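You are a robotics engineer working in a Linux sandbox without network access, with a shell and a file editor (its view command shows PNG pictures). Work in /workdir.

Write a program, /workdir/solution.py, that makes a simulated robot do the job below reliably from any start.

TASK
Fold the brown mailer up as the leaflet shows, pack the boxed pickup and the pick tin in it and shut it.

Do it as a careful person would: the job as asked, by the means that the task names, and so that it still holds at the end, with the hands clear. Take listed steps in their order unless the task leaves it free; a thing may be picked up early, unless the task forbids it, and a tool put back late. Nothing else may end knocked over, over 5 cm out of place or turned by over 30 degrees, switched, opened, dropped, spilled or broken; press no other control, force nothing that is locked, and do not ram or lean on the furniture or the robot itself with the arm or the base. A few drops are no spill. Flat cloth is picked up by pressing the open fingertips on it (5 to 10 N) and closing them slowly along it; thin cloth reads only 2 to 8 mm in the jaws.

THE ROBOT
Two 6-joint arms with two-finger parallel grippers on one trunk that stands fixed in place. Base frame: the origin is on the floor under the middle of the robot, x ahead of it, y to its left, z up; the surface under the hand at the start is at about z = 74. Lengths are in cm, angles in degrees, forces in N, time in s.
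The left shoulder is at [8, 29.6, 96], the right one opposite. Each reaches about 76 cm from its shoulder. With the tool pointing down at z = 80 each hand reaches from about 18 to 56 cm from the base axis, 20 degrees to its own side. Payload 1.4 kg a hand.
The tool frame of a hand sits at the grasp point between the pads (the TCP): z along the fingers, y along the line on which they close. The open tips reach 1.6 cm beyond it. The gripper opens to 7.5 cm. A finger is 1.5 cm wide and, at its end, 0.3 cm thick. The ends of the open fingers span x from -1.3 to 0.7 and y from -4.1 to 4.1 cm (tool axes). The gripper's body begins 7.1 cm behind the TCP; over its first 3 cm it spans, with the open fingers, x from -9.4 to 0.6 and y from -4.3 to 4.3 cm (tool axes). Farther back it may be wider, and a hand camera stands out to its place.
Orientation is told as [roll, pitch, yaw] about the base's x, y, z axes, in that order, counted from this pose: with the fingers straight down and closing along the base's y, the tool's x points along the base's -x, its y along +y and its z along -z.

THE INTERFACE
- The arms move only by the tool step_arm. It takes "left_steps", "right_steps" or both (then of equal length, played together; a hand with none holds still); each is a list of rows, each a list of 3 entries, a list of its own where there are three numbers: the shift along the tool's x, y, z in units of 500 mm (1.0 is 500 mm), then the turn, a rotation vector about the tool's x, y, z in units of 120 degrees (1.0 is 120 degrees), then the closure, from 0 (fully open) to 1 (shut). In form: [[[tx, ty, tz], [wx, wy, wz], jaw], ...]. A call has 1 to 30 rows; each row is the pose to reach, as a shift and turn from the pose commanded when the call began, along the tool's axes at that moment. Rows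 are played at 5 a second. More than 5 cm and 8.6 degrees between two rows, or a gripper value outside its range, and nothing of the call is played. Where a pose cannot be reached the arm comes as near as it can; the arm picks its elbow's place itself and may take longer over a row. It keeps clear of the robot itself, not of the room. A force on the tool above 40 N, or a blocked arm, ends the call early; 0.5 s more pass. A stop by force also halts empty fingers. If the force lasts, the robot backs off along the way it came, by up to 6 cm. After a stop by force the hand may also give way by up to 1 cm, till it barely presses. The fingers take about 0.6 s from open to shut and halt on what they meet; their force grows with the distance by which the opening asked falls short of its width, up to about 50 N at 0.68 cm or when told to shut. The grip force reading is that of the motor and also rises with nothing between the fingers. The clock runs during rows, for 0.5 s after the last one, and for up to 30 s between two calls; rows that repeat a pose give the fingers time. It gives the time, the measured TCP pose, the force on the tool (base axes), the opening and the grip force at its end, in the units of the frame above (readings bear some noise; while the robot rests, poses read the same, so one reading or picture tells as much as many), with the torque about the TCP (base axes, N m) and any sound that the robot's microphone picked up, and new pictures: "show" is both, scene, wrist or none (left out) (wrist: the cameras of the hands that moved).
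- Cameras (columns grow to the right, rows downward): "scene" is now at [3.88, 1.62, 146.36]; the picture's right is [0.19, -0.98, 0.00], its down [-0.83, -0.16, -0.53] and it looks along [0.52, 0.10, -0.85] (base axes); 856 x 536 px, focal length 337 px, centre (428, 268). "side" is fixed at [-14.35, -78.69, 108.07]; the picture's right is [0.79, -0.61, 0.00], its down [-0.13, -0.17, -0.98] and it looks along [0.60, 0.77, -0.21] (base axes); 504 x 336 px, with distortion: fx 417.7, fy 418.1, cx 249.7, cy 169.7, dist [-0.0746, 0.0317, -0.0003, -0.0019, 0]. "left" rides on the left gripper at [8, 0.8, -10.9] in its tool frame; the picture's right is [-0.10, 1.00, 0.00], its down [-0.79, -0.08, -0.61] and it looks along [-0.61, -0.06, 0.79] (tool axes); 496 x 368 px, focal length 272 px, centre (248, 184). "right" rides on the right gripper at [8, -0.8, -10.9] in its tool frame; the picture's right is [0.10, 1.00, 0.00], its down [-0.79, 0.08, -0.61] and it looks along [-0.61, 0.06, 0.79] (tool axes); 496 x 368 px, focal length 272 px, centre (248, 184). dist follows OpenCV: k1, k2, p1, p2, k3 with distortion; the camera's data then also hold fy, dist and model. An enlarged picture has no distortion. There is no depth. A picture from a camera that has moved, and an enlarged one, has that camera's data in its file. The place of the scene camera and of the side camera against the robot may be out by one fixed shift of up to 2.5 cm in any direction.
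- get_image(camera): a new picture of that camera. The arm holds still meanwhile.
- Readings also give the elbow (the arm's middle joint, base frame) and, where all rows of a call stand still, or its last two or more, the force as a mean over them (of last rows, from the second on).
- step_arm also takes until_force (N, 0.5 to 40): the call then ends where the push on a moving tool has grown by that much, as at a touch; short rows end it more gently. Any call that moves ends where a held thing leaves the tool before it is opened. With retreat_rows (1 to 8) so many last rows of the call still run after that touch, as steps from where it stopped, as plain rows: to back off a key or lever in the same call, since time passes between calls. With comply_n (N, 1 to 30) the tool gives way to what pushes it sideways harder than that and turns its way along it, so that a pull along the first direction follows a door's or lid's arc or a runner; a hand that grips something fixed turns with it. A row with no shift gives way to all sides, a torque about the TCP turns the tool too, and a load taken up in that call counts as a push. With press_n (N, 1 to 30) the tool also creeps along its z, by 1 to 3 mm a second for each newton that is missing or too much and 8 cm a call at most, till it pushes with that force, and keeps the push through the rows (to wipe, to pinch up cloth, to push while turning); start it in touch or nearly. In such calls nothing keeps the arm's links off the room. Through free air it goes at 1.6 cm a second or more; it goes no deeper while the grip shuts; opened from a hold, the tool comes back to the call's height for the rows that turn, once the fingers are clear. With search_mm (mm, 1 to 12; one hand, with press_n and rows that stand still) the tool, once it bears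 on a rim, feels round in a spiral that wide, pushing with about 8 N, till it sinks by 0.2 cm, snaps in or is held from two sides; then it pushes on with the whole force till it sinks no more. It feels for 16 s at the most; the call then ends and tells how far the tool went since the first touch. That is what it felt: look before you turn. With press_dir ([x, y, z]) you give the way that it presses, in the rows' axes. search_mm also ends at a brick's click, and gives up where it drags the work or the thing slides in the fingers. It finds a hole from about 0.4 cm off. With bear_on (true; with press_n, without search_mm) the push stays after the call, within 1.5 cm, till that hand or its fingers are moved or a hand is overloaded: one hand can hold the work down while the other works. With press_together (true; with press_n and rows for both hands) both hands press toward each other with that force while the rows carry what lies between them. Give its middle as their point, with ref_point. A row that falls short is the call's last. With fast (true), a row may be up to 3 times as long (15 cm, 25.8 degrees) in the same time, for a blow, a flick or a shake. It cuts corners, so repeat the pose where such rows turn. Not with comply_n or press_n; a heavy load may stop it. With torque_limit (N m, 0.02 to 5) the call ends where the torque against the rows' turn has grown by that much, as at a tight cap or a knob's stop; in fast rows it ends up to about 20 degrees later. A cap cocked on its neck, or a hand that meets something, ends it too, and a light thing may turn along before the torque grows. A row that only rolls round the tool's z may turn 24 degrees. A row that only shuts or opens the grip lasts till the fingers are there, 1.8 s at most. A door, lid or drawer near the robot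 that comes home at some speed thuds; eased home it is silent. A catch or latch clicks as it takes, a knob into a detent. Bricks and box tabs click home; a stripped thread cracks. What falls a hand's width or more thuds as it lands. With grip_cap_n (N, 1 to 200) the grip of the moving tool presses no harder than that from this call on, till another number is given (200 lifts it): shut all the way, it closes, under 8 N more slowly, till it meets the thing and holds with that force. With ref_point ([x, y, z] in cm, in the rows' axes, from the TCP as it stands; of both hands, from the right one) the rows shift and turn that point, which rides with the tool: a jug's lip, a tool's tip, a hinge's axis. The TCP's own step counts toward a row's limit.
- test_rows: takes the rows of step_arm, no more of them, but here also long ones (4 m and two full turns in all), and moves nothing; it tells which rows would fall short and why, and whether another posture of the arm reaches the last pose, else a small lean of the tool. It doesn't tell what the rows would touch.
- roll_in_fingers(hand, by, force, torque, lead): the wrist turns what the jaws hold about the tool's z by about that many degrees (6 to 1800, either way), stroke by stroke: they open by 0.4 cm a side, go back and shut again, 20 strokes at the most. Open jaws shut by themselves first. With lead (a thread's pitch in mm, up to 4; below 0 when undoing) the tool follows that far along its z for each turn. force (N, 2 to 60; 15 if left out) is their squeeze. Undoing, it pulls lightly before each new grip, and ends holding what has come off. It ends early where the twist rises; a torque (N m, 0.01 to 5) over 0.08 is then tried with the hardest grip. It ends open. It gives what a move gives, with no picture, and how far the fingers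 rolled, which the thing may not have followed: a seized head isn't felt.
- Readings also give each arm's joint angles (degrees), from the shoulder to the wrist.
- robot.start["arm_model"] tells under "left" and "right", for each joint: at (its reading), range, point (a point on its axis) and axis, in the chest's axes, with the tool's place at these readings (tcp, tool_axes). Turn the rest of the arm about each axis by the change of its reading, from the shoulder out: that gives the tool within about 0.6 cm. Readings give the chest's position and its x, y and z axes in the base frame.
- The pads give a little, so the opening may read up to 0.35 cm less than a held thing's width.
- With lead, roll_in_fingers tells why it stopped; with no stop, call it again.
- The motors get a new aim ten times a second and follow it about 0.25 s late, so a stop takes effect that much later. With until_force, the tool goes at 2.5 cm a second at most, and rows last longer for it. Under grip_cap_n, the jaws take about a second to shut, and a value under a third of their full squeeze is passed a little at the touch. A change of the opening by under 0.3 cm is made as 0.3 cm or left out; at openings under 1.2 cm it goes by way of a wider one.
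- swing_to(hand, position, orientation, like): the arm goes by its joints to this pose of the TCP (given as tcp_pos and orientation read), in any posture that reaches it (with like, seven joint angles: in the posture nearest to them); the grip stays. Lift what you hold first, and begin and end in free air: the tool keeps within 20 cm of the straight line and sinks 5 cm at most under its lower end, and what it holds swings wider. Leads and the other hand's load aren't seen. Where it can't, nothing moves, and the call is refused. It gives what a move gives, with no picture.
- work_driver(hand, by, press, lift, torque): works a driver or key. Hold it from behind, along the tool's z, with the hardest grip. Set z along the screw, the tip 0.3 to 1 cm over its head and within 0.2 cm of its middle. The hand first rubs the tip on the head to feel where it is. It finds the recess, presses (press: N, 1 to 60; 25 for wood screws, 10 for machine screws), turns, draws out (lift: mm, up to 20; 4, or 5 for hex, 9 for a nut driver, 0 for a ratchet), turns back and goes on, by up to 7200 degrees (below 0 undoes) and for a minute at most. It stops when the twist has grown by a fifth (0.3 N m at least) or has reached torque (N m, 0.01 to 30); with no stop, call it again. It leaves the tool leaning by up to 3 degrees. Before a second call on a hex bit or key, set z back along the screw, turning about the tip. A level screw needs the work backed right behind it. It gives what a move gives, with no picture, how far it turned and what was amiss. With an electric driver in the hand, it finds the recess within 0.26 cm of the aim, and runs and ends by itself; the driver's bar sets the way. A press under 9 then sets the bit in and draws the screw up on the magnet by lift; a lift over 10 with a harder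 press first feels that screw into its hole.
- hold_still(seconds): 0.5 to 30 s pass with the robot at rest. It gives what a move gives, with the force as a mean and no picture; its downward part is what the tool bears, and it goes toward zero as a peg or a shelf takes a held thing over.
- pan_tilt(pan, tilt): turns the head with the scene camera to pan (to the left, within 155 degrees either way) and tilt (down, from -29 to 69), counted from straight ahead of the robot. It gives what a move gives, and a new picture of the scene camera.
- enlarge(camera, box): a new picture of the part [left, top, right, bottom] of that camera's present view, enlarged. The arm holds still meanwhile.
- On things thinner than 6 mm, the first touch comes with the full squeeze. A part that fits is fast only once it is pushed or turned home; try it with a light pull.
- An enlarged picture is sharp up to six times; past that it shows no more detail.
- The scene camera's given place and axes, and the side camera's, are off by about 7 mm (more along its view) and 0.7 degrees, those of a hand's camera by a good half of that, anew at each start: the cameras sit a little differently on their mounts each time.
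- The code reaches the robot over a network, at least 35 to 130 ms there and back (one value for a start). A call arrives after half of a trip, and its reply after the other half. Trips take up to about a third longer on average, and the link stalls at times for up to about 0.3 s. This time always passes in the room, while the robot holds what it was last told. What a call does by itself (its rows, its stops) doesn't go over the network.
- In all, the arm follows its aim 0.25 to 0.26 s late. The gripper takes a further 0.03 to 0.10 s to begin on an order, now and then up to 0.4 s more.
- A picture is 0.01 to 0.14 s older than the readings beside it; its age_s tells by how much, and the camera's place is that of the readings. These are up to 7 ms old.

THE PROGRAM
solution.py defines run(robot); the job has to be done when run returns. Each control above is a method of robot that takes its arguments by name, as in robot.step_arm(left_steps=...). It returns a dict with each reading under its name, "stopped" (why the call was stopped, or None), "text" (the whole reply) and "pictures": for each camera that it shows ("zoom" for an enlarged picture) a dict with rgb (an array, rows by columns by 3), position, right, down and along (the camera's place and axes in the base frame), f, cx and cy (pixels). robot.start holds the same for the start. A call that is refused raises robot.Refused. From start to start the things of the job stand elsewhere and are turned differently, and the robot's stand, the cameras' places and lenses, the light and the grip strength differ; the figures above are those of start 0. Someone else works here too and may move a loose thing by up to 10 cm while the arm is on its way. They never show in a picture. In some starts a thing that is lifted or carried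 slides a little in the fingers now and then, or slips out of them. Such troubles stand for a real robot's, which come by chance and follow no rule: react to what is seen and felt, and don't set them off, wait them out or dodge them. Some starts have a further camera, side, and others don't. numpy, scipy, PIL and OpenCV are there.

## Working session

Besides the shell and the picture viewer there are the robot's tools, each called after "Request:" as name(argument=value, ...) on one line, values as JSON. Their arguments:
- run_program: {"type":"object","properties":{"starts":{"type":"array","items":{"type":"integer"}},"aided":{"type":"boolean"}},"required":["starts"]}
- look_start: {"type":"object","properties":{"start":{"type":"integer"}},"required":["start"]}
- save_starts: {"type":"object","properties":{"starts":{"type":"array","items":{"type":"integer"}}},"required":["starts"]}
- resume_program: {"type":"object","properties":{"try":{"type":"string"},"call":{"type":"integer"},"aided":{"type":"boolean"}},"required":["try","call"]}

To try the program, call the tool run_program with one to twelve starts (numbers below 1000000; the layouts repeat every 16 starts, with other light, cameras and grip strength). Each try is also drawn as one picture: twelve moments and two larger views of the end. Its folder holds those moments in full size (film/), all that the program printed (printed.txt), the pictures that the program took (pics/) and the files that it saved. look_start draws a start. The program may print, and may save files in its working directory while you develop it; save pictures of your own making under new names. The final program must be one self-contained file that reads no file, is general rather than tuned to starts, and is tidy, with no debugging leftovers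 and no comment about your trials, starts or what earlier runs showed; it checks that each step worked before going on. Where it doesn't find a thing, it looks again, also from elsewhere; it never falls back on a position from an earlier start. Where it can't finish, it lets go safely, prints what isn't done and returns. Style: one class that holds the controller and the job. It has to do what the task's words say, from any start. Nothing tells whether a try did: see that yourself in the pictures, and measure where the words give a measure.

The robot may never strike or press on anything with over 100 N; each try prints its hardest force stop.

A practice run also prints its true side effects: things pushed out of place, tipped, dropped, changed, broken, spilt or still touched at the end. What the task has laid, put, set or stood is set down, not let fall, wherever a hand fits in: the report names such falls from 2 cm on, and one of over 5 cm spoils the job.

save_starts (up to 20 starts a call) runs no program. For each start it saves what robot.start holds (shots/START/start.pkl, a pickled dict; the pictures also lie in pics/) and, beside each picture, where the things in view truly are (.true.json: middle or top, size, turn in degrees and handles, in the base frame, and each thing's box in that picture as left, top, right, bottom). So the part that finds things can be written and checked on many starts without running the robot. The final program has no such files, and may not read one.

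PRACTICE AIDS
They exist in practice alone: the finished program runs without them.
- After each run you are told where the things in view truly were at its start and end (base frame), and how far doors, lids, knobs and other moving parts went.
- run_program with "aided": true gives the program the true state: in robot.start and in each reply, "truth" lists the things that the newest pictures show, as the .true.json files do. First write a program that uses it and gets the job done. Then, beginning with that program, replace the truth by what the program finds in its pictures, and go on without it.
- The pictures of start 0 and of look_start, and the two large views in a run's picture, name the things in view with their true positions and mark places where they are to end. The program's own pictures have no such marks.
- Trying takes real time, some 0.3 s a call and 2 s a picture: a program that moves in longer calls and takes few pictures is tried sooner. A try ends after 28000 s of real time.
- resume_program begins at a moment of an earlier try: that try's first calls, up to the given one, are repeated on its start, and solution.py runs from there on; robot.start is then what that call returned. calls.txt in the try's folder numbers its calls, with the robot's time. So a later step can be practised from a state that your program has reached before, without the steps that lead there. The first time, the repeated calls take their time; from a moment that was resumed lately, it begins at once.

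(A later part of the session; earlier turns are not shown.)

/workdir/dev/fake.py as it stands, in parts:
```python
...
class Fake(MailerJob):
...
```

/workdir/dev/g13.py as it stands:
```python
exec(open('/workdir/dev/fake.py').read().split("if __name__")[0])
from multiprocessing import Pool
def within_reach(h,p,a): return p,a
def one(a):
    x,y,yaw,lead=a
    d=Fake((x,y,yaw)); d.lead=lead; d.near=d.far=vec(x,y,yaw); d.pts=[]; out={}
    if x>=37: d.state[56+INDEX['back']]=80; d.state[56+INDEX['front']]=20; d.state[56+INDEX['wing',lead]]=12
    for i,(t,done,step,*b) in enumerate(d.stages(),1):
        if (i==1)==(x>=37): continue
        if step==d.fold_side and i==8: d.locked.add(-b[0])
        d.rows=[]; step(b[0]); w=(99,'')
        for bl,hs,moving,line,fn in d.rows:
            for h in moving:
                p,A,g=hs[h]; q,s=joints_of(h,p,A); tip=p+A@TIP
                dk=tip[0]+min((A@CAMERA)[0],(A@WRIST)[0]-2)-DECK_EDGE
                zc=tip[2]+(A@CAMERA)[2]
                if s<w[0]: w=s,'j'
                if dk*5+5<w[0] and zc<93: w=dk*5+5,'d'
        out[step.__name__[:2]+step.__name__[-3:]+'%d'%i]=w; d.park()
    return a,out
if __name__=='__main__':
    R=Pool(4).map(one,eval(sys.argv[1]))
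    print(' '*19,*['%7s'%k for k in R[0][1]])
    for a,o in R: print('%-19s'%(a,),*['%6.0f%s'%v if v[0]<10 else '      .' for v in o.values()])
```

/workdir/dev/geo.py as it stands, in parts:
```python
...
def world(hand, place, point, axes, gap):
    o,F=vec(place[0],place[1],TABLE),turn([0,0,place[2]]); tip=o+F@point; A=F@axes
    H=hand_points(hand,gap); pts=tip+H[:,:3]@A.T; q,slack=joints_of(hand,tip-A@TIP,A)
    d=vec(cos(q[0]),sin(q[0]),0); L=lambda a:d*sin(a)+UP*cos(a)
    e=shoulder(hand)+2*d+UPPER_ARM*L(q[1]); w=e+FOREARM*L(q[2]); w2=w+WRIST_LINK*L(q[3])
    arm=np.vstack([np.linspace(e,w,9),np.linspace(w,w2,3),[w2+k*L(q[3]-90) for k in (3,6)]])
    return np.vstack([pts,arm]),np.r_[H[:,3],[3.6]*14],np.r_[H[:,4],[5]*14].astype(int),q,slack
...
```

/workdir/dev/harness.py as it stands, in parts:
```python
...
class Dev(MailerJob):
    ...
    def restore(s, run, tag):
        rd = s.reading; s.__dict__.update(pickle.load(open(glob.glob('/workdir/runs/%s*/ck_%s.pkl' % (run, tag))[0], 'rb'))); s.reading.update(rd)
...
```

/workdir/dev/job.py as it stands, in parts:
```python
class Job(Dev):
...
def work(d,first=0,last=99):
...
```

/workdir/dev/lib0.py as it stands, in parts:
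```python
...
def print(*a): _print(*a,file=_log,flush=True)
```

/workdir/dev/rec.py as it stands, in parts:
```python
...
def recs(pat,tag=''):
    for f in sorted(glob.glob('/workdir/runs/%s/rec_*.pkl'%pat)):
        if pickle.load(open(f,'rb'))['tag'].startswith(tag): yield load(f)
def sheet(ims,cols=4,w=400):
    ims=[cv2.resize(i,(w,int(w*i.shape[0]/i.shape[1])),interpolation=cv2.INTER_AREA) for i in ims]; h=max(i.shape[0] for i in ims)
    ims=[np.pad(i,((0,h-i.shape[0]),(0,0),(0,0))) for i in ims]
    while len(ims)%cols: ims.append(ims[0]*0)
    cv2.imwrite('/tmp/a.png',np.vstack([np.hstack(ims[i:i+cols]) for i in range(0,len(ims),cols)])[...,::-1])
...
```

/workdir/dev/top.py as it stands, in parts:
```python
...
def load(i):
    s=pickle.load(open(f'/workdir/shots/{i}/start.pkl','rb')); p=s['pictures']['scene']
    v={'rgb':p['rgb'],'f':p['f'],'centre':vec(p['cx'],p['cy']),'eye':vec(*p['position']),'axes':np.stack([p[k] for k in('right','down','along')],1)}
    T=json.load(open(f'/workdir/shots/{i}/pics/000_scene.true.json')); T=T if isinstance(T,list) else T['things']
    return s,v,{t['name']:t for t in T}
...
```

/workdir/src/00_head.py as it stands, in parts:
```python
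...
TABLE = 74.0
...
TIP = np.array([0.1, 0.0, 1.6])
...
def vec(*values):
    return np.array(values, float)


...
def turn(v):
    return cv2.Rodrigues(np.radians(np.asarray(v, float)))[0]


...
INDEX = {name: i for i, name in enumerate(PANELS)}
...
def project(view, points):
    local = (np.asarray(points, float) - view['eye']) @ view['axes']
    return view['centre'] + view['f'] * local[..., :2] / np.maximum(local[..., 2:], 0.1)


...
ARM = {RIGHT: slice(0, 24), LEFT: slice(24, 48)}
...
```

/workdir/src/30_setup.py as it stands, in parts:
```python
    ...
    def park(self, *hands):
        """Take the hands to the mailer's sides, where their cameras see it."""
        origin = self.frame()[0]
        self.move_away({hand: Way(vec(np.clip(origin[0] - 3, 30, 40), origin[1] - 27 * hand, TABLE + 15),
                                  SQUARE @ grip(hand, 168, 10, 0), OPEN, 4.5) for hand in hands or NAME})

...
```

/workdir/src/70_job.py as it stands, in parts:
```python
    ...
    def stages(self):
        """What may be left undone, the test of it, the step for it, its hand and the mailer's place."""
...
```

View /tmp/a.png

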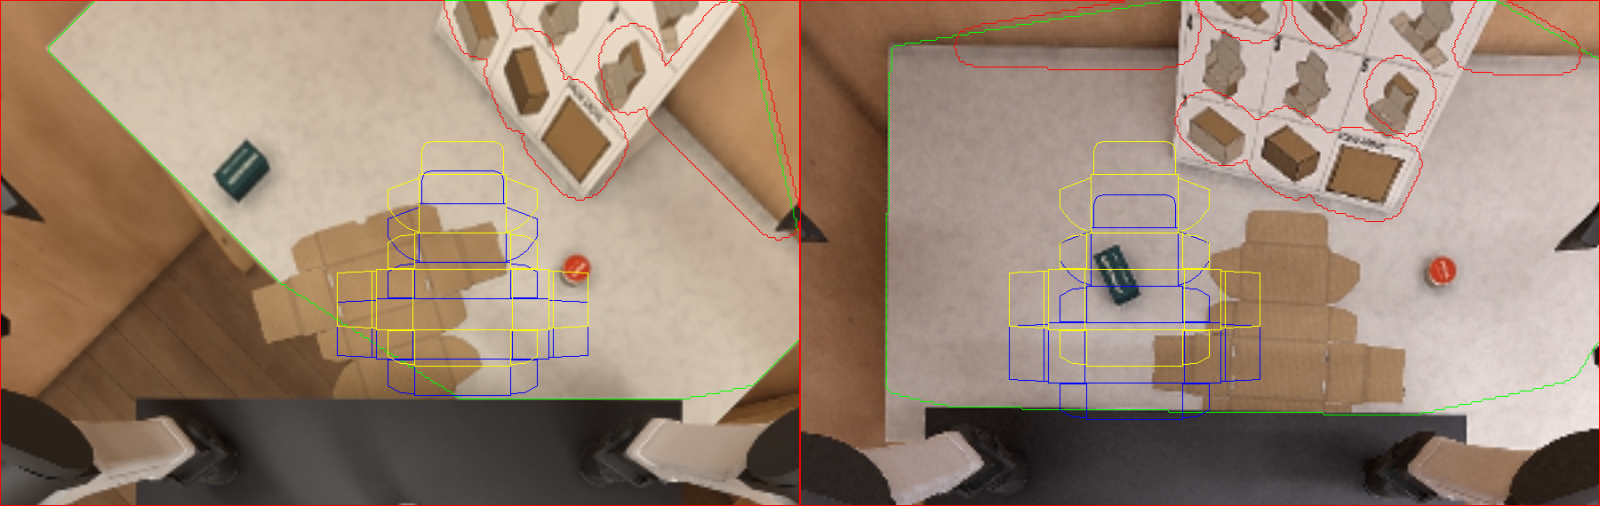

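```bash
cd /workdir && cat dev/fake.py dev/geo.py
```

```text
import glob,sys
exec(''.join(open(f).read() for f in sorted(glob.glob('/workdir/src/[0-8]*.py'))))
g=open('/workdir/dev/geo.py').read(); exec(g[g.index('from scipy'):])
class Fake(MailerJob):
    def __init__(s,place):
        s.state=np.zeros(BLANK.stop); s.doubt=np.eye(BLANK.stop); s.state[54:57]=place; s.gap={1:7.5,-1:7.5}; s.carrying=False; s.rows=[]; s.unsure=set(); s.locked=set(); s.clicks=0
        s.command={h:(vec(32,-30*h,92),tool(0)) for h in NAME}; s.park(); s.rows=[]
    def read_pose(s,h): return s.free.get(h,s.command[h]) if hasattr(s,'free') else s.command[h]
    def width(s,h): return ITEM[h].width if s.gap[h]==0 else s.gap[h]
    def wait(s,t): pass
    def force(s,h): return 0
    def glance(s): pass
    def square_wall(s,h,w):
        s.go(h,*[s.on_ear(h,w,a,0,z) for a,z in((s.angle(w),7),(s.angle(w),0),(97,0))]); s.expect({w:88})
    def raised(s,h,p,a): s.expect({p:a}); return a
    def locate(s,h): s.stand_back(); return vec(42,s.state[55]-44*h,-20*h)
    def wrist_view(s,h): pass
    def find_item(s,h,v): return vec(42,s.state[55]-44*h,-20*h)
    def move(s,paths,**o):
        rows={h:s.rows_to(h,[w._replace(force=(0,0,0)) for w in ws]) for h,ws in paths.items()}
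        for i in range(max(map(len,rows.values()))):
            for h,r in rows.items(): p,a,g=r[min(i,len(r)-1)]; s.command[h]=p,a; s.gap[h]=g
            s.rows.append((s.state[BLANK].copy(),{h:(*s.command[h],s.gap[h]) for h in NAME},list(rows),sys._getframe(1).f_lineno if sys._getframe(1).f_code.co_name not in('go','move_away') else sys._getframe(2).f_lineno,sys._getframe(1).f_code.co_name if sys._getframe(1).f_code.co_name not in('go','move_away') else sys._getframe(2).f_code.co_name))
    def report(s,tag,lim=.8,panels=False):
        worst={}
        for b,hs,moving,line,fn in s.rows:
            o,F=vec(b[0],b[1],TABLE),turn([0,0,b[2]]); H={h:((p+a@TIP-o)@F,F.T@a,g) for h,(p,a,g) in hs.items()}
            for c,w in check(b[:3],{n:b[2+INDEX[n]] for n in list(PANELS)[1:] if panels},H,(),lim):
                k=w.split('[')[0]
                if not panels and not any(t in k for t in('ik','deck','table','hands')): continue
                if panels=='park' and fn not in('park','stand_back','hold_down') and not any(t in k for t in('ik','deck','table','hands')): continue
                if c<worst.get((fn,k),(9,))[0]: worst[fn,k]=c,w
            for h,v in H.items():
                p,r,*_=world(h,b[:3],*v); s.pts.append(np.c_[(p-o)@F,r])
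        print(' ',tag,'; '.join('%s %s=%.1f'%(f,w,c) for (f,k),(c,w) in worst.items())); s.rows=[]
if __name__=='__main__':
    for near,far,y,lead in eval(sys.argv[1]):
        print(near,far,y,lead); d=Fake((near,y,-90)); d.pts=[]; d.lead=lead; d.far=vec(far,y,-90); P={}
        d.stand_back(); d.park(); d.report('stand')
        for t,done,step,*a in d.stages():
            if step==d.slide_blank: P['near']=np.vstack(d.pts); d.pts=[]
            step(*a)
            if step==d.slide_blank: d.state[54]=far
            d.park(); d.report(step.__name__+str(a[0]),panels='park' if len(sys.argv)>2 else False)
            if step==d.fold_side: P['far']=np.vstack(d.pts)
        if len(sys.argv)>2:
            for k,p in P.items():
                z=p[:,2]-p[:,3]
                for lim in (2.5,3.7): q=p[z<lim]; print(k,'z<',lim,'X',(q[:,0]-q[:,3]).min().round(),(q[:,0]+q[:,3]).max().round(),'Y',(q[:,1]-q[:,3]).min().round(),(q[:,1]+q[:,3]).max().round())
                for lim in (10,25): print(k,'maxY z<',lim,[int(np.max((p[:,1]+p[:,3])[(z<lim)&(np.abs(p[:,0]-x)<2.5+p[:,3])],initial=-99)) for x in range(-40,41,5)])
exec(open('/workdir/src/00_head.py').read())
from scipy.spatial import cKDTree
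np.set_printoptions(precision=1, suppress=True, linewidth=170)
def short(n): return n if isinstance(n, str) else 'RL'[n[1] < 0] + ''.join(w[0] for w in n[0].split())
def hand_points(hand, gap):
    """tool-frame points (from the TIP) with radii and part names"""
    P=[]
    for h in np.arange(0,8.8,.5):
        lo=np.interp(h,(0,1,3,5,6.5,8.7),(-.5,-1.4,-3.5,-6.5,-10,-9.4)); t=np.interp(h,(0,7.5),(.3,2.3))
        for x in np.linspace(lo,.7,int((.7-lo)/.6)+2):
            for s in (1,-1):
                for y in (gap/2,min(gap/2+t,4.3)): P.append((x-.1,s*y,-h,0,0 if h<1.6 else 1))
    for h in (8.7,9.7,10.7,11.7):
        for x in np.linspace(-9.4,.6,11):
            for y in np.linspace(-4.3,4.3,9): P.append((x,y,-h,0,2))
    for h in np.arange(13,19,1.5): P.append((-4.34,0,-h,3.6,3))
    for s in np.linspace(0,1,6): P.append((-1+9*s,-.8*hand*s,-15+2.5*s,.6,4))
    P.append((8,-.8*hand,-12.5,2.1,4))
    return np.array(P)
PART=['tip','finger','body','wrist','camera','arm']
def world(hand, place, point, axes, gap):
    o,F=vec(place[0],place[1],TABLE),turn([0,0,place[2]]); tip=o+F@point; A=F@axes
    H=hand_points(hand,gap); pts=tip+H[:,:3]@A.T; q,slack=joints_of(hand,tip-A@TIP,A)
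    d=vec(cos(q[0]),sin(q[0]),0); L=lambda a:d*sin(a)+UP*cos(a)
    e=shoulder(hand)+2*d+UPPER_ARM*L(q[1]); w=e+FOREARM*L(q[2]); w2=w+WRIST_LINK*L(q[3])
    arm=np.vstack([np.linspace(e,w,9),np.linspace(w,w2,3),[w2+k*L(q[3]-90) for k in (3,6)]])
    return np.vstack([pts,arm]),np.r_[H[:,3],[3.6]*14],np.r_[H[:,4],[5]*14].astype(int),q,slack
def blank_of(place, angles):
    b=np.r_[place,np.zeros(len(PANELS)-1)]
    for n,a in angles.items(): b[2+INDEX[n]]=a
    return b
def place_of(panel, angles):
    t,s=shape_of(blank_of((0,0,0),angles)); return t[INDEX[panel]],s[INDEX[panel]]-TABLE*UP
def riding(panel,point,axes,angles):
    t,s=place_of(panel,angles); return t@point+s,t@axes
def panel_dist(i,shape,pts):
    l=(pts-shape[1][i])@shape[0][i]; c=OUTLINE[i][:,:2]; a=np.roll(c,-1,0)-c
    rel=l[:,None,:2]-c; cr=a[:,0]*rel[...,1]-a[:,1]*rel[...,0]; ins=(cr>0).all(1)|(cr<0).all(1)
    t=np.clip((rel*a).sum(2)/(a*a).sum(1),0,1); dd=np.linalg.norm(rel-t[...,None]*a,axis=2).min(1)
    return np.hypot(np.where(ins,0,dd),l[:,2])-.15
def check(place, angles, hands, skip=(), lim=1.5):
    """hands: {hand:(point,axes,gap)}; returns list of (clearance, what) under lim"""
    out=[]; shape=shape_of(blank_of(place,angles)); W={h:world(h,place,*v) for h,v in hands.items()}
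    for h,(p,r,part,q,slack) in W.items():
        n='RL'[h<0]
        out.append((slack/5,n+':ik%s'%q.round().astype(int)))
        m=part>1; d=p[m,2]-TABLE-r[m]; out.append((d.min()-.5,n+':table/'+PART[part[m][d.argmin()]]))
        e=np.maximum(np.c_[p[:,0]-16,np.abs(p[:,1])-39,p[:,2]-90],0); d=np.linalg.norm(e,axis=1)-r; out.append((d.min(),n+':deck/'+PART[part[d.argmin()]]))
        for i,name in enumerate(PANELS):
            if (h,name) in skip: m=part>1
            else: m=part>=0
            if abs(shape[0][i][2,2]-1)<1e-3 and shape[1][i][2]<TABLE+.2: continue
            d=panel_dist(i,shape,p[m])-r[m]; out.append((d.min(),n+':'+short(name)+'/'+PART[part[m][d.argmin()]]))
    if len(W)==2:
        a,b=W[RIGHT],W[LEFT]; d=np.linalg.norm(a[0][:,None]-b[0],axis=2)-a[1][:,None]-b[1]; i,j=np.unravel_index(d.argmin(),d.shape)
        out.append((d.min()-1,'hands:'+PART[a[2][i]]+'/'+PART[b[2][j]]))
    return sorted(o for o in out if o[0]<lim)
def show(o): return ' '.join('%s=%.1f'%(w,c) for c,w in o)
def best(place, cases, hand, options, other=None, skip=(), top=4, gap=0):
    """cases: [(point, angles)]; options: (fin,back,side) list"""
    out=[]
    for o in options:
        worst=[]
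        for p,a in cases:
            hs={hand:(np.array(p,float),grip(hand,*o),gap)}
            if other: hs[-hand]=other
            r=[x for x in check(place,a,hs,skip,9) if not x[1].startswith('RL'[hand>0]+':')]
            worst.append(r[0])
            if r[0][0]<-1.5: break
        out.append((min(worst),o))
    out.sort(key=lambda x:-x[0][0])
    for (c,w),o in out[:top]: print('   ',o,'%.1f'%c,w)
```

```bash
cd /workdir && sed -i 's/vec(42,s.state\[55\]-44\*h,-20\*h)/vec(42,s.state[55]-44*h,-20*h,0)/g' dev/fake.py && python3 dev/g13.py "[(39.5,0,-90,1),(38.5,-12,-90,-1),(38.5,-12,-96,-1),(38.5,-12,-102,-1),(38.5,-8,-98,-1),(38.5,-4,-98,-1),(38.5,0,-98,-1),(38.5,-6,-90,-1),(38.5,-3,-90,-1),(38.5,6,-90,1),(41,6,-90,1),(38.5,6,-84,1)]"
```

```text
                     crack2  sting3  raont4  foars5  foars6  foide7  foide8  paack9 paack10 fouck11 foing12 foing13 shlid14
(39.5, 0, -90, 1)         .       .      8d     10j     10j       .       .       .       .       .       .       .       .
(38.5, -12, -90, -1)       .       .      3d       .     -1j       .       .       .       .      4j     -3j       .      9j
(38.5, -12, -96, -1)       .    -15j     -1d       .      0d       .       .       .       .       .      4j       .       .
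(38.5, -12, -102, -1)      7j    -36j     -4d       .    -10d       .      8j      9d       .       .      8j       .       .
(38.5, -8, -98, -1)       .     -3j     -2d       .     -3d       .      9j       .       .       .       .       .       .
(38.5, -4, -98, -1)      7j      4j     -2d       .     -3d       .      1j       .       .       .       .       .       .
(38.5, 0, -98, -1)      -2j      5j     -2d       .     -3d       .     -2j       .       .      6j       .       .       .
(38.5, -6, -90, -1)       .       .      3d       .      6j      9j       .       .       .       .      9j       .       .
(38.5, -3, -90, -1)       .       .      3d       .      6j     10j       .       .       .       .       .       .       .
(38.5, 6, -90, 1)         .       .      3d       .      6j      9j       .       .       .       .       .      9j       .
(41, 6, -90, 1)           .       .       .       .      6j       .       .       .       .       .       .      5j       .
(38.5, 6, -84, 1)         .      7j     -1d       .     -0j       .      9j       .       .       .       .       .       .
```

```bash
cd /workdir && cat > dev/g20.py <<'E'
exec(open('/workdir/dev/fake.py').read().split("if __name__")[0])
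# how far back (Y) the hands reach per stage, by X, below given heights
lead=1
d=Fake((39,0,-90)); d.lead=lead; d.near=d.far=vec(39,0,-90)
print(' '*22,*['%3d'%x for x in range(-40,41,5)])
for i,(t,done,step,*b) in enumerate(d.stages(),1):
    if i==2: d.state[56+INDEX['back']]=80; d.state[56+INDEX['front']]=20; d.state[56+INDEX['wing',lead]]=12
    if step==d.fold_side and i==8: d.locked.add(-b[0])
    d.rows=[]; step(b[0]); d.park(); P=[]
    if step==d.pack: continue
    for bl,hs,moving,line,fn in d.rows:
        o,F=vec(bl[0],bl[1],TABLE),turn([0,0,bl[2]])
        for h in moving:
            p,A,g=hs[h]; pts,r,*_=world(h,bl[:3],(p+A@TIP-o)@F,F.T@A,g); P.append(np.c_[(pts-o)@F,r])
    p=np.vstack(P); Y=p[:,1]+p[:,3]-0.3*np.maximum(p[:,2]-p[:,3],0)
    print('%-22s'%(step.__name__+str(b[0])),*['%3d'%np.max(Y[(np.abs(p[:,0]-x)<2.5+p[:,3])],initial=-9) for x in range(-40,41,5)])
E
python3 dev/g20.py
```

```text
                       -40 -35 -30 -25 -20 -15 -10  -5   0   5  10  15  20  25  30  35  40
raise_back1             -7   1   5   5   6  10  16  22  21  20  22  26  26  26  26  26  17
crease_back1            -7   1   5   5   5   2  -9  -9  -9   9  14  15  16  17  17  17  17
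straighten_wing1        -7   1   5   5   5   2  -9  -9  -9   6   7  12  12   7   7   0  -9
raise_front-1           -9  -9  -2  -2  -2  -2  -5  -1   2   3   3   4   4  -1  -2  -6  -9
fold_ears1              -9  -8  -2  -2   0   0   0   2   2   3  10  16  19  20  20  20   3
fold_ears-1              3  20  20  20  19  16  10   3   2   2   0   0   0  -2  -2  -8  -9
fold_side1              -9  -9  -2  -2  -1   0   2   2   0   2   2   3   5   7   8   7   7
fold_side-1              7   7   8   7   5   3   1   1   0   2   2   0  -1  -2  -2  -9  -9
fold_tuck1               0  10  10  10   9   9   6   5   3   5   5   4   3   1  -1  -4  -9
fold_wing1              -9  -9  -2  -2  -2  -5  -4  -4  -4   1   5   9  13  13  14  14  13
fold_wing-1             13  14  14  13  13   9   5   1  -4  -4  -4  -5  -2  -2  -2  -9  -9
shut_lid1               -9  -9  -2  -2  -2  -9  -9   0   2   2   2   1   1   0  -1  -4  -9
```

View /workdir/runs/103_start7/film.png

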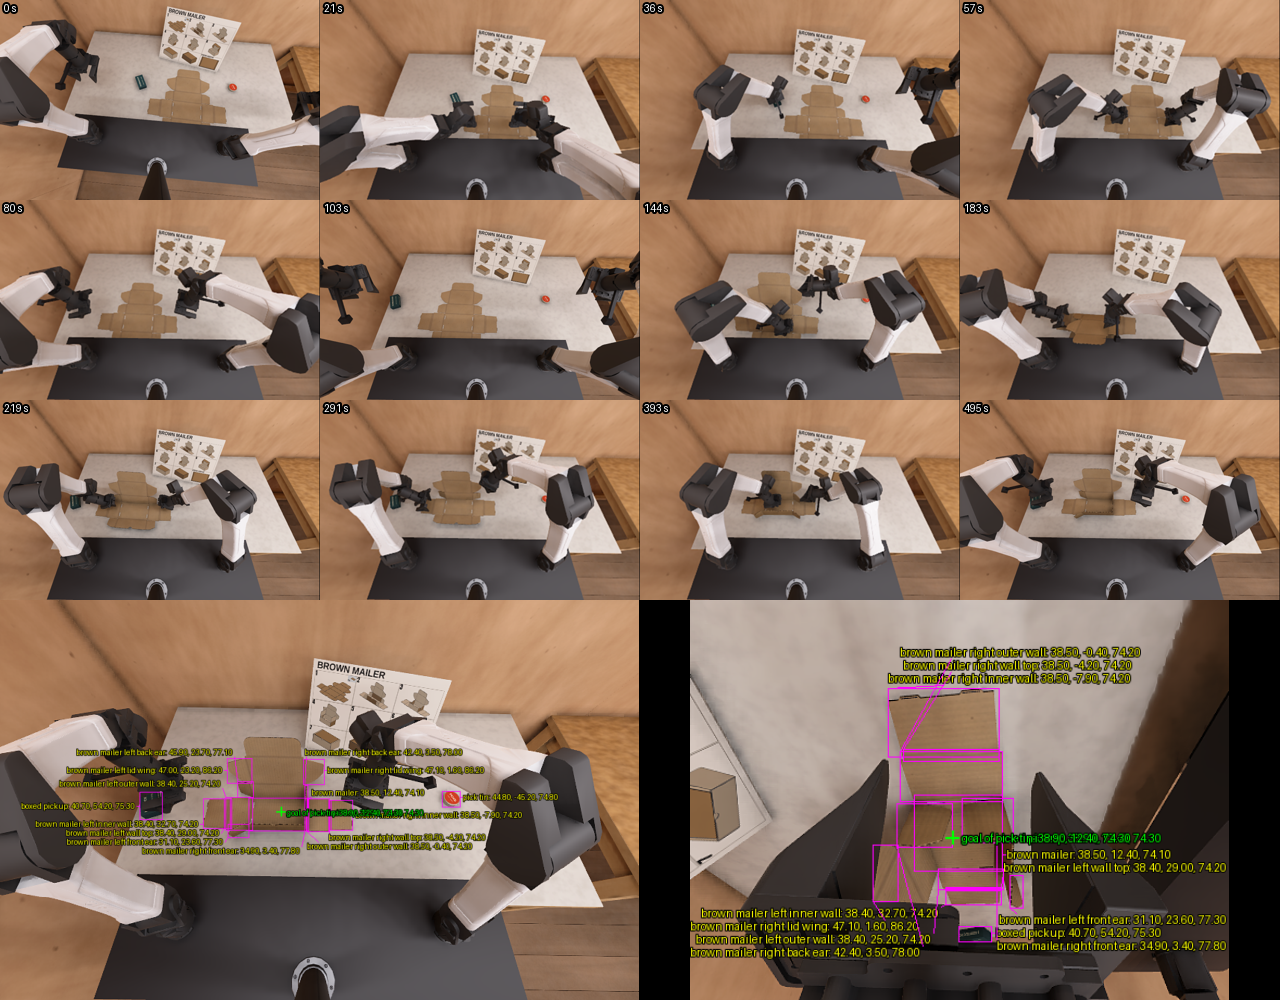

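```bash
cd /workdir && cat runs/103_start12/ck_4.txt runs/103_start6/ck_4.txt; cat > dev/r.py <<'E'
def run(robot):
    d=Job(robot); d.restore('103_start12','4'); d.give_up=1; d.both=1; d.watch=['front','front ear']; d.watching=('raise_front','push'); d.split=4
    work(d,4,4)
E
dev/mk r; diff <(cat old/src_098/40_fold.py | sed -n '/def on_front/,/def fold_ears/p') <(sed -n '/def on_front/,/def fold_ears/p' src/40_fold.py) | grep '^<'
```

```text
CALL 167
CALL 217
<         self.go(hand, self.by_flap(flap, 7.5, 9, 5, 4.5), self.by_flap(flap, 7.5, 1.0, 5, 1.5),
<                 *self.roll_up(flap, 6.81, self.angle('front') + 3, 100), self.on_front(hand, 115, 4))
<         self.expect({'front': 112})
<         for angle, force in ((130, 7), (141, 11), (149, 14), (155, 15)):
<             self.go(hand, self.on_front(hand, angle, force))
<         self.expect({'front': 90, **{('front ear', side): -20 for side in NAME}})
```

Request:
resume_program(try="103_start12", call=167, aided=true)

```text
start 12: the program ran to its end; ended at 351 s after 45 calls; force stops 0; side effects: none; picture: runs/104_start12/film.png
truly, at the start (base frame, cm): brown mailer middle [28.5, 4.7, 74.1], turned -85.0 degrees; boxed pickup middle [36.3, 35.6, 75.3], turned -163.0 degrees; brown mailer inside top [28.9, 4.7, 74.3], turned -85.0 degrees; pick tin middle [29.1, -40.1, 74.8], turned -50.0 degrees; brown mailer left back ear middle [36.5, 16.9, 74.1], turned to 0.0 degrees (shut 90.0, open 0.0); brown mailer left outer wall middle [27.5, 17.5, 74.1], turned to -0.0 degrees (shut 90.0, open 0.0); brown mailer left wall top middle [27.1, 21.2, 74.1], turned to 0.0 degrees (shut 90.0, open 0.0); brown mailer left lid wing middle [45.6, 16.9, 74.1], turned to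 0.0 degrees (shut 90.0, open 0.0); brown mailer left inner wall middle [26.8, 24.9, 74.1], turned to 0.0 degrees (shut 90.0, open 0.0); brown mailer back wall middle [37.6, 5.5, 74.1], turned to -0.0 degrees (shut 90.0, open 0.0); brown mailer lid middle [46.5, 6.2, 74.1], turned to -0.0 degrees (shut 90.0, open 0.0); brown mailer left front ear middle [18.6, 15.4, 74.1], turned to -0.0 degrees (shut 90.0, open 0.0); brown mailer right outer wall middle [29.6, -8.1, 74.1], turned to -0.0 degrees (shut 90.0, open 0.0); brown mailer right wall top middle [29.9, -11.8, 74.1], turned to 0.0 degrees (shut 90.0, open 0.0); brown mailer right front ear middle [20.5, -7.5, 74.1], turned to -0.0 degrees (shut 90.0, open 0.0); brown mailer right inner wall middle [30.2, -15.5, 74.1], turned to 0.0 degrees (shut 90.0, open 0.0)
truly, at the end (base frame, cm): brown mailer middle [39.5, -0.6, 74.2], turned -95.0 degrees; boxed pickup middle [42.2, 42.5, 75.3], turned -160.0 degrees; brown mailer inside top [39.9, -0.6, 74.3], turned -95.0 degrees; pick tin middle [29.1, -40.1, 74.8], turned -50.0 degrees; brown mailer right inner wall middle [37.9, -20.8, 74.2], turned to -0.0 degrees (shut 90.0, open 0.0); brown mailer right lid wing middle [46.5, -11.9, 86.3], turned to -2.4 degrees (shut 90.0, open 0.0); brown mailer left inner wall middle [41.2, 19.7, 74.2], turned to 0.2 degrees (shut 90.0, open 0.0); brown mailer right wall top middle [38.2, -17.1, 74.2], turned to 0.2 degrees (shut 90.0, open 0.0); brown mailer left wall top middle [40.9, 16.0, 74.2], turned to -0.2 degrees (shut 90.0, open 0.0); brown mailer right front ear middle [32.0, -11.5, 77.3], turned to -0.5 degrees (shut 90.0, open 0.0); brown mailer left front ear middle [33.9, 11.4, 77.3], turned to -0.6 degrees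 (shut 90.0, open 0.0); brown mailer right outer wall middle [38.5, -13.3, 74.1], turned to 0.0 degrees (shut 90.0, open 0.0); brown mailer left lid wing middle [48.2, 9.5, 86.3], turned to -1.2 degrees (shut 90.0, open 0.0); brown mailer right back ear middle [45.9, -12.4, 77.2], turned to -26.5 degrees (shut 90.0, open 0.0); brown mailer left outer wall middle [40.6, 12.2, 74.2], turned to 0.0 degrees (shut 90.0, open 0.0); brown mailer left back ear middle [48.0, 9.9, 77.2], turned to -33.9 degrees (shut 90.0, open 0.0)
truly, parts that move: brown mailer left back ear turns from 90 (shut) to 0 (open) degrees: 0 at the start, -65.1 to 0 on the way, -33.9 at the end; brown mailer left outer wall turns from 90 (shut) to 0 (open) degrees: -0 at the start, -0.7 to 2.9 on the way, 0 at the end; brown mailer left wall top turns from 90 (shut) to 0 (open) degrees: 0 at the start, -0.4 to 0.4 on the way, -0.2 at the end; brown mailer left lid wing turns from 90 (shut) to 0 (open) degrees: 0 at the start, -1.2 to 0 on the way, -1.2 at the end; brown mailer left inner wall turns from 90 (shut) to 0 (open) degrees: 0 at the start, 0 to 0.5 on the way, 0.2 at the end; brown mailer back wall turns from 90 (shut) to 0 (open) degrees: -0 at the start, -0.1 to 158.3 on the way, 79.6 at the end; brown mailer lid turns from 90 (shut) to 0 (open) degrees: -0 at the start, -0 to 15.9 on the way, 1.1 at the end; brown mailer left front ear turns from 90 (shut) to 0 (open) degrees: -0 at the start, -0.6 to 0.8 on the way, -0.6 at the end
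```

```bash
cd /workdir && dev/l
```

```text
== runs/104_start12
   171 rais:1213 L [ -2.  -13.5   1.6] F [0. 0. 2.] H [ 1.  4. 22.] front=18.6 Lfe=1  
   173 push:1203 L [ -1.3 -11.4   3.5] F [-2. -3. -1.] H [ 1.  4. 24.] front=33.6 Lfe=1  
   175 push:1203 L [-1.1 -7.4  5.5] F [ 0. -4. -0.] H [ 3.  3. 24.] front=69.6 Lfe=1 off 0.0 0.5 -1 
   177 push:1203 L [-1.4 -4.4  5.7] F [-1. -6.  2.] H [ 2.  3. 23.] front=99.8 Lfe=1 off 0.0 0.5 -1 
   179 rais:1215 L [ -2.1 -13.3   9.4] F [-2. -2. -1.] H [ 0.  4. 24.] front=49.3 Lfe=1 off 0.0 0.5 -1 
   182 rais:1219 L [-13.   -5.9   3.8] F [-1. -4.  1.] H [ 2.  2. 23.] front=48.5 Lfe=-0  
   184 rais:1219 L [-13.1  -5.9   9.7] F [ 1.  0. -2.] H [ 1.  3. 24.] front=48.5 Lfe=-0  
   186 rais:1220 L [ -2.  -13.5   3.5] F [-1. -1.  2.] H [ 2.  3. 24.] front=48.5 Lfe=-0  
   188 push:1203 L [-0.2 -8.5  5.3] F [ 2.  1. -3.] H [ 1.  3. 24.] front=65.1 Lfe=-0  
   190 push:1203 L [-1.  -6.3  6.1] F [-0. -5. -2.] H [ 1.  2. 23.] front=85.3 Lfe=-0  
   192 push:1203 L [-1.4 -4.   5.8] F [ 1. -3.  2.] H [ 1.  2. 23.] front=109.3 Lfe=-0  
   195 push:1203 L [-1.6 -3.2  5.1] F [ 0. -3.  5.] H [ 2.  3. 24.] front=119.7 Lfe=-0  
   197 push:1203 L [-1.5 -2.6  4.8] F [ -8. -13.  21.] H [ 3.  5. 23.] front=122.3 Lfe=-0 off 0.1 0.3 -2 
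   199 rais:1227 L [-1.5 -2.6  4.8] F [ -7. -12.  17.] H [ 3.  6. 23.] front=122.5 Lfe=-0 off 0.1 0.4 -2 
   201 rais:1228 L [-2.  -4.4  5.9] F [ 2.  2. -2.] H [ 4.  5. 25.] front=127.9 Lfe=-1 off 0.2 0.6 -4 
   203 rais:1228 L [-1.9 -7.2  5.8] F [ 1.  1. -1.] H [ 3.  4. 24.] front=127.9 Lfe=-1 off 0.2 0.5 -4 
   205 rais:1230 L [-1.9 -7.2 10.9] F [ 0. -0. -2.] H [ 3.  4. 24.] front=127.9 Lfe=-1 off 0.2 0.5 -4 
   207 rais:1230 R [ 3.   1.9 10.8] F [-0.  1. -2.] H [ 0.  1. -2.] front=73.6 Lfe=-1 off 0.6 -0.3 -4 
raise_frontL 212 (39.5 -0.6 -95)    front=73
NOT DONE the front wall is not up
```

```bash
cd /workdir && ls runs/103_start6 | head -60 | tr '\n' ' '; sed -n '30,42p' runs/103_start6/calls.txt | cut -c1-250; ls runs/103_start6/pics | sed -n '20,34p' | tr '\n' ' '; python3 - <<'E'
import pickle,numpy as np
np.set_printoptions(precision=1,suppress=True,linewidth=170)
for r in ('103_start6','103_start12','103_start1','103_start7'):
    c=pickle.load(open('/workdir/runs/%s/ck_1.pkl'%r,'rb')); print(r,'R',c['state'][:24],'\n   L',c['state'][24:48])
E
```

```text
calls.txt ck_1.pkl ck_1.txt ck_2.pkl ck_2.txt ck_3.pkl ck_3.txt ck_4.pkl ck_4.txt film film.png log.txt pics printed.txt rec_01.pkl rec_02.pkl rec_03.pkl rec_04.pkl rec_05.pkl rec_06.pkl rec_07.pkl rec_08.pkl rec_09.pkl rec_10.pkl rec_11.pkl rec_12.pkl rec_13.pkl rec_14.pkl rec_15.pkl rec_16.pkl rec_17.pkl rec_18.pkl solution.py 30 30.5 s step_arm
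31 30.6 s get_image
32 33.3 s step_arm
33 33.5 s get_image
34 34.6 s step_arm
35 34.8 s get_image
36 36.8 s step_arm
37 39.6 s step_arm
38 43.2 s step_arm
39 45.4 s step_arm
40 47.7 s step_arm
41 51.3 s step_arm
42 51.4 s enlarge
010_left.png 012_right.json 012_right.png 013_left.json 013_left.png 015_right.json 015_right.png 016_left.json 016_left.png 019_right.json 019_right.png 020_left.json 020_left.png 022_right.json 022_right.png 103_start6 R [-0.   0.2  0.6  2.3  2.4  4.3 -0.1  0.   0.1 -0.  -0.2  0.   1.4  0.3  0.3  0.2 -0.9  0.2 -0.1 -0.1  0.1  0.  -0.2  0.4] 
   L [-0.2  0.4  0.6 -5.8  1.6  0.1 -0.2 -0.   0.1 -0.  -0.3  0.  -1.4  0.2  0.7  0.1 -0.5  0.1 -0.3 -0.2  1.   0.  -0.2  0.1]
103_start12 R [-0.1  0.4  0.4  1.3 -0.6 -3.9 -0.1  0.  -0.   0.  -0.2  0.   1.   0.4  0.4 -0.  -0.8  0.   0.5  0.2 -0.7  0.3 -0.4  0.5] 
   L [-0.5  0.7  0.5 -1.8 -2.2  2.1 -0.2 -0.  -0.   0.1 -0.2  0.  -0.4 -0.4  0.6  0.  -0.7 -0.1 -0.  -0.3  0.4  0.  -0.2 -0.2]
103_start1 R [-0.1  0.2  1.2 -1.4 -0.2 -3.9  0.2  0.2 -0.1  0.  -0.2  0.1  0.5 -0.1  0.7  0.1 -0.7  0.  -0.7 -0.1  0.8  0.2  0.2  0.3] 
   L [-0.1 -0.2  1.1 -1.9 -0.  -5.8  0.1  0.2  0.   0.1 -0.1 -0.   0.4 -0.3  0.3  0.3 -0.8 -0.1  0.6 -0.1  0.2 -0.   0.3  0. ]
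103_start7 R [-0.2  0.4  1.  -1.4  0.8  2.2 -0.1  0.2  0.  -0.  -0.2 -0.1  0.3  0.3  0.6 -0.1 -0.8 -0.1  0.1 -0.1 -0.2  0.   0.   0.2] 
   L [-0.6 -0.3  1.  -4.7  0.1  1.1 -0.2  0.2  0.   0.  -0.3  0.  -0.7  0.1  0.4 -0.  -0.1 -0.2 -0.3 -0.5  0.1 -0.   0.   0.1]
```

View /workdir/runs/103_start6/film.png

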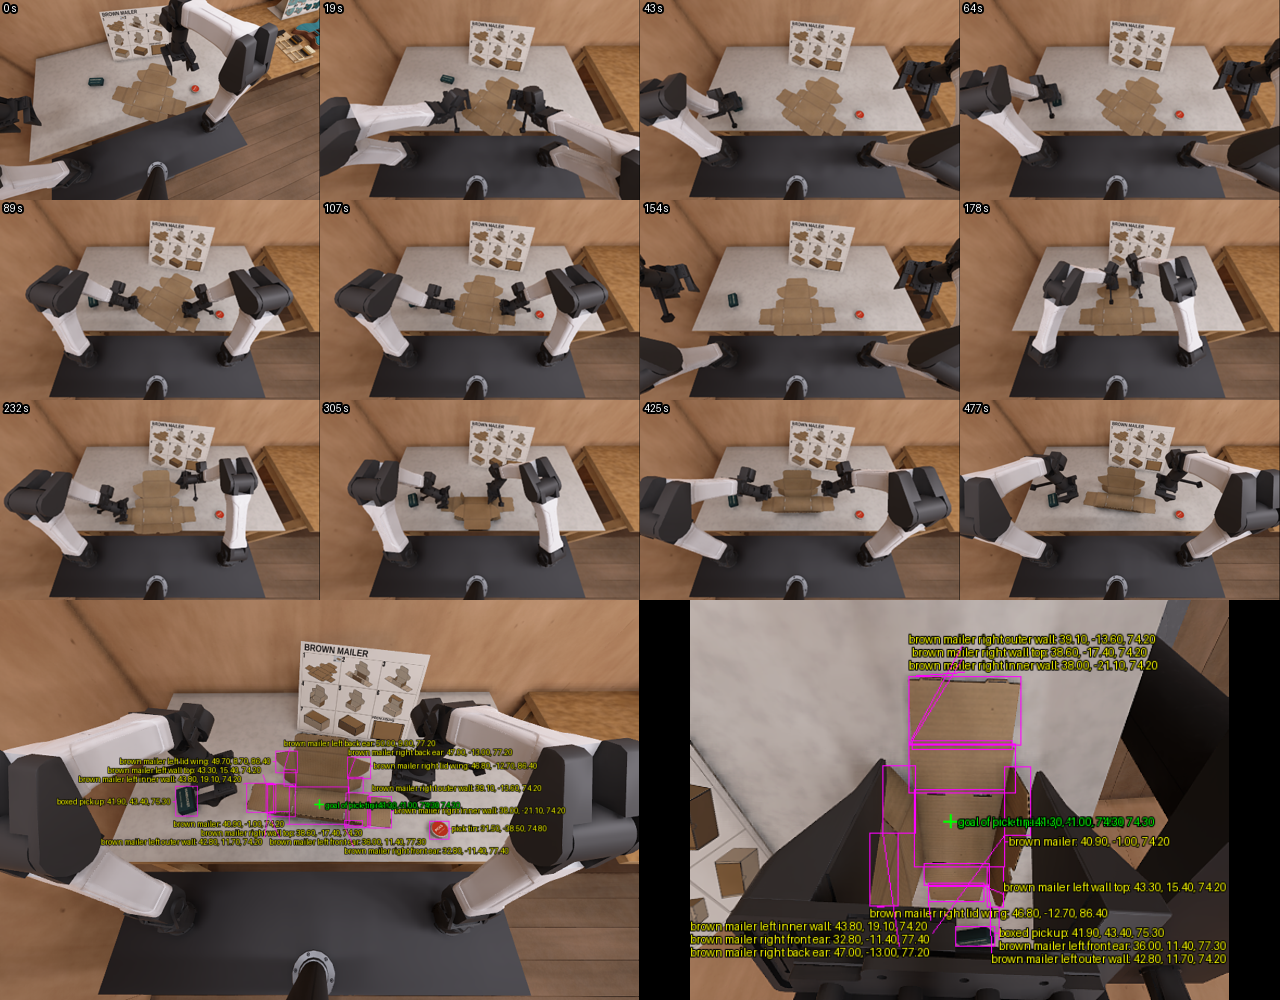

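```bash
cd /workdir && cat > /tmp/c.py <<'E'
exec(open('/workdir/dev/rec.py').read())
np.set_printoptions(precision=2)
ims=[]
for pat in ('103_start6','103_start12','103_start1','103_start7'):
  for d,r in list(recs(pat,'look'))[-1:]:
    for v in r['views'][1:]:
        hand=v['hand']; position, axes = v['read']
        eye, camera = (v['told'][0] - position) @ axes, axes.T @ v['told'][1]
        tips = vec([0.5, -7.49 / 2 - 0.15, 1.63], [0.5, 7.49 / 2 + 0.15, 1.63]); m=d.state[ARM[hand]][18:]
        u=project(dict(v, eye=eye + m[:3], axes=turn(m[3:]) @ camera), tips)
        print(pat,hand,v['f'],eye,m,np.sqrt(np.diag(d.doubt))[ARM[hand]][18:],u.ravel())
        for x,y in u:
            a=cv2.resize(v['rgb'][int(y)-12:int(y)+12,int(x)-12:int(x)+12],None,fx=6,fy=6,interpolation=cv2.INTER_CUBIC)
            cv2.circle(a,(int((x-int(x)+12)*6),int((y-int(y)+12)*6)),3,(0,255,0),-1); ims.append(a)
sheet(ims,8,144)
E
python3 /tmp/c.py
```

```text
103_start6 1 271.6 [  8.04  -0.7  -10.93] [-0.06 -0.05  0.06  0.05 -0.17  0.41] [0.02 0.04 0.03 0.11 0.09 0.13] [175.88 145.43 321.28 157.45]
103_start6 -1 271.6 [  8.1    0.78 -10.99] [-0.32 -0.25  0.99 -0.06 -0.16  0.06] [0.03 0.04 0.03 0.12 0.1  0.14] [175.31 162.71 329.62 149.55]
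103_start12 1 271.6 [  7.91  -0.74 -10.82] [ 0.54  0.2  -0.7   0.36 -0.44  0.5 ] [0.03 0.05 0.04 0.11 0.09 0.17] [176.7  145.48 314.88 156.4 ]
103_start12 -1 271.6 [  8.03   0.83 -10.99] [-0.02 -0.29  0.41 -0.05 -0.2  -0.26] [0.03 0.04 0.03 0.12 0.1  0.16] [178.33 159.75 326.22 147.99]
103_start1 1 271.6 [  7.93  -0.83 -10.88] [-0.67 -0.08  0.82  0.25  0.2   0.28] [0.02 0.04 0.03 0.11 0.1  0.13] [175.73 142.67 332.46 155.74]
103_start1 -1 271.6 [  7.98   0.89 -11.  ] [ 0.66 -0.13  0.15 -0.06  0.25  0.02] [0.03 0.04 0.03 0.12 0.11 0.16] [178.92 169.46 320.5  157.51]
103_start7 1 271.6 [  8.12  -0.72 -10.92] [ 0.06 -0.08 -0.18  0.06  0.06  0.2 ] [0.03 0.04 0.03 0.12 0.11 0.14] [177.04 147.07 319.49 158.9 ]
103_start7 -1 271.6 [  8.01   0.66 -11.  ] [-0.29 -0.48  0.08 -0.09  0.    0.11] [0.03 0.04 0.03 0.12 0.1  0.17] [185.03 152.91 332.22 139.91]
```

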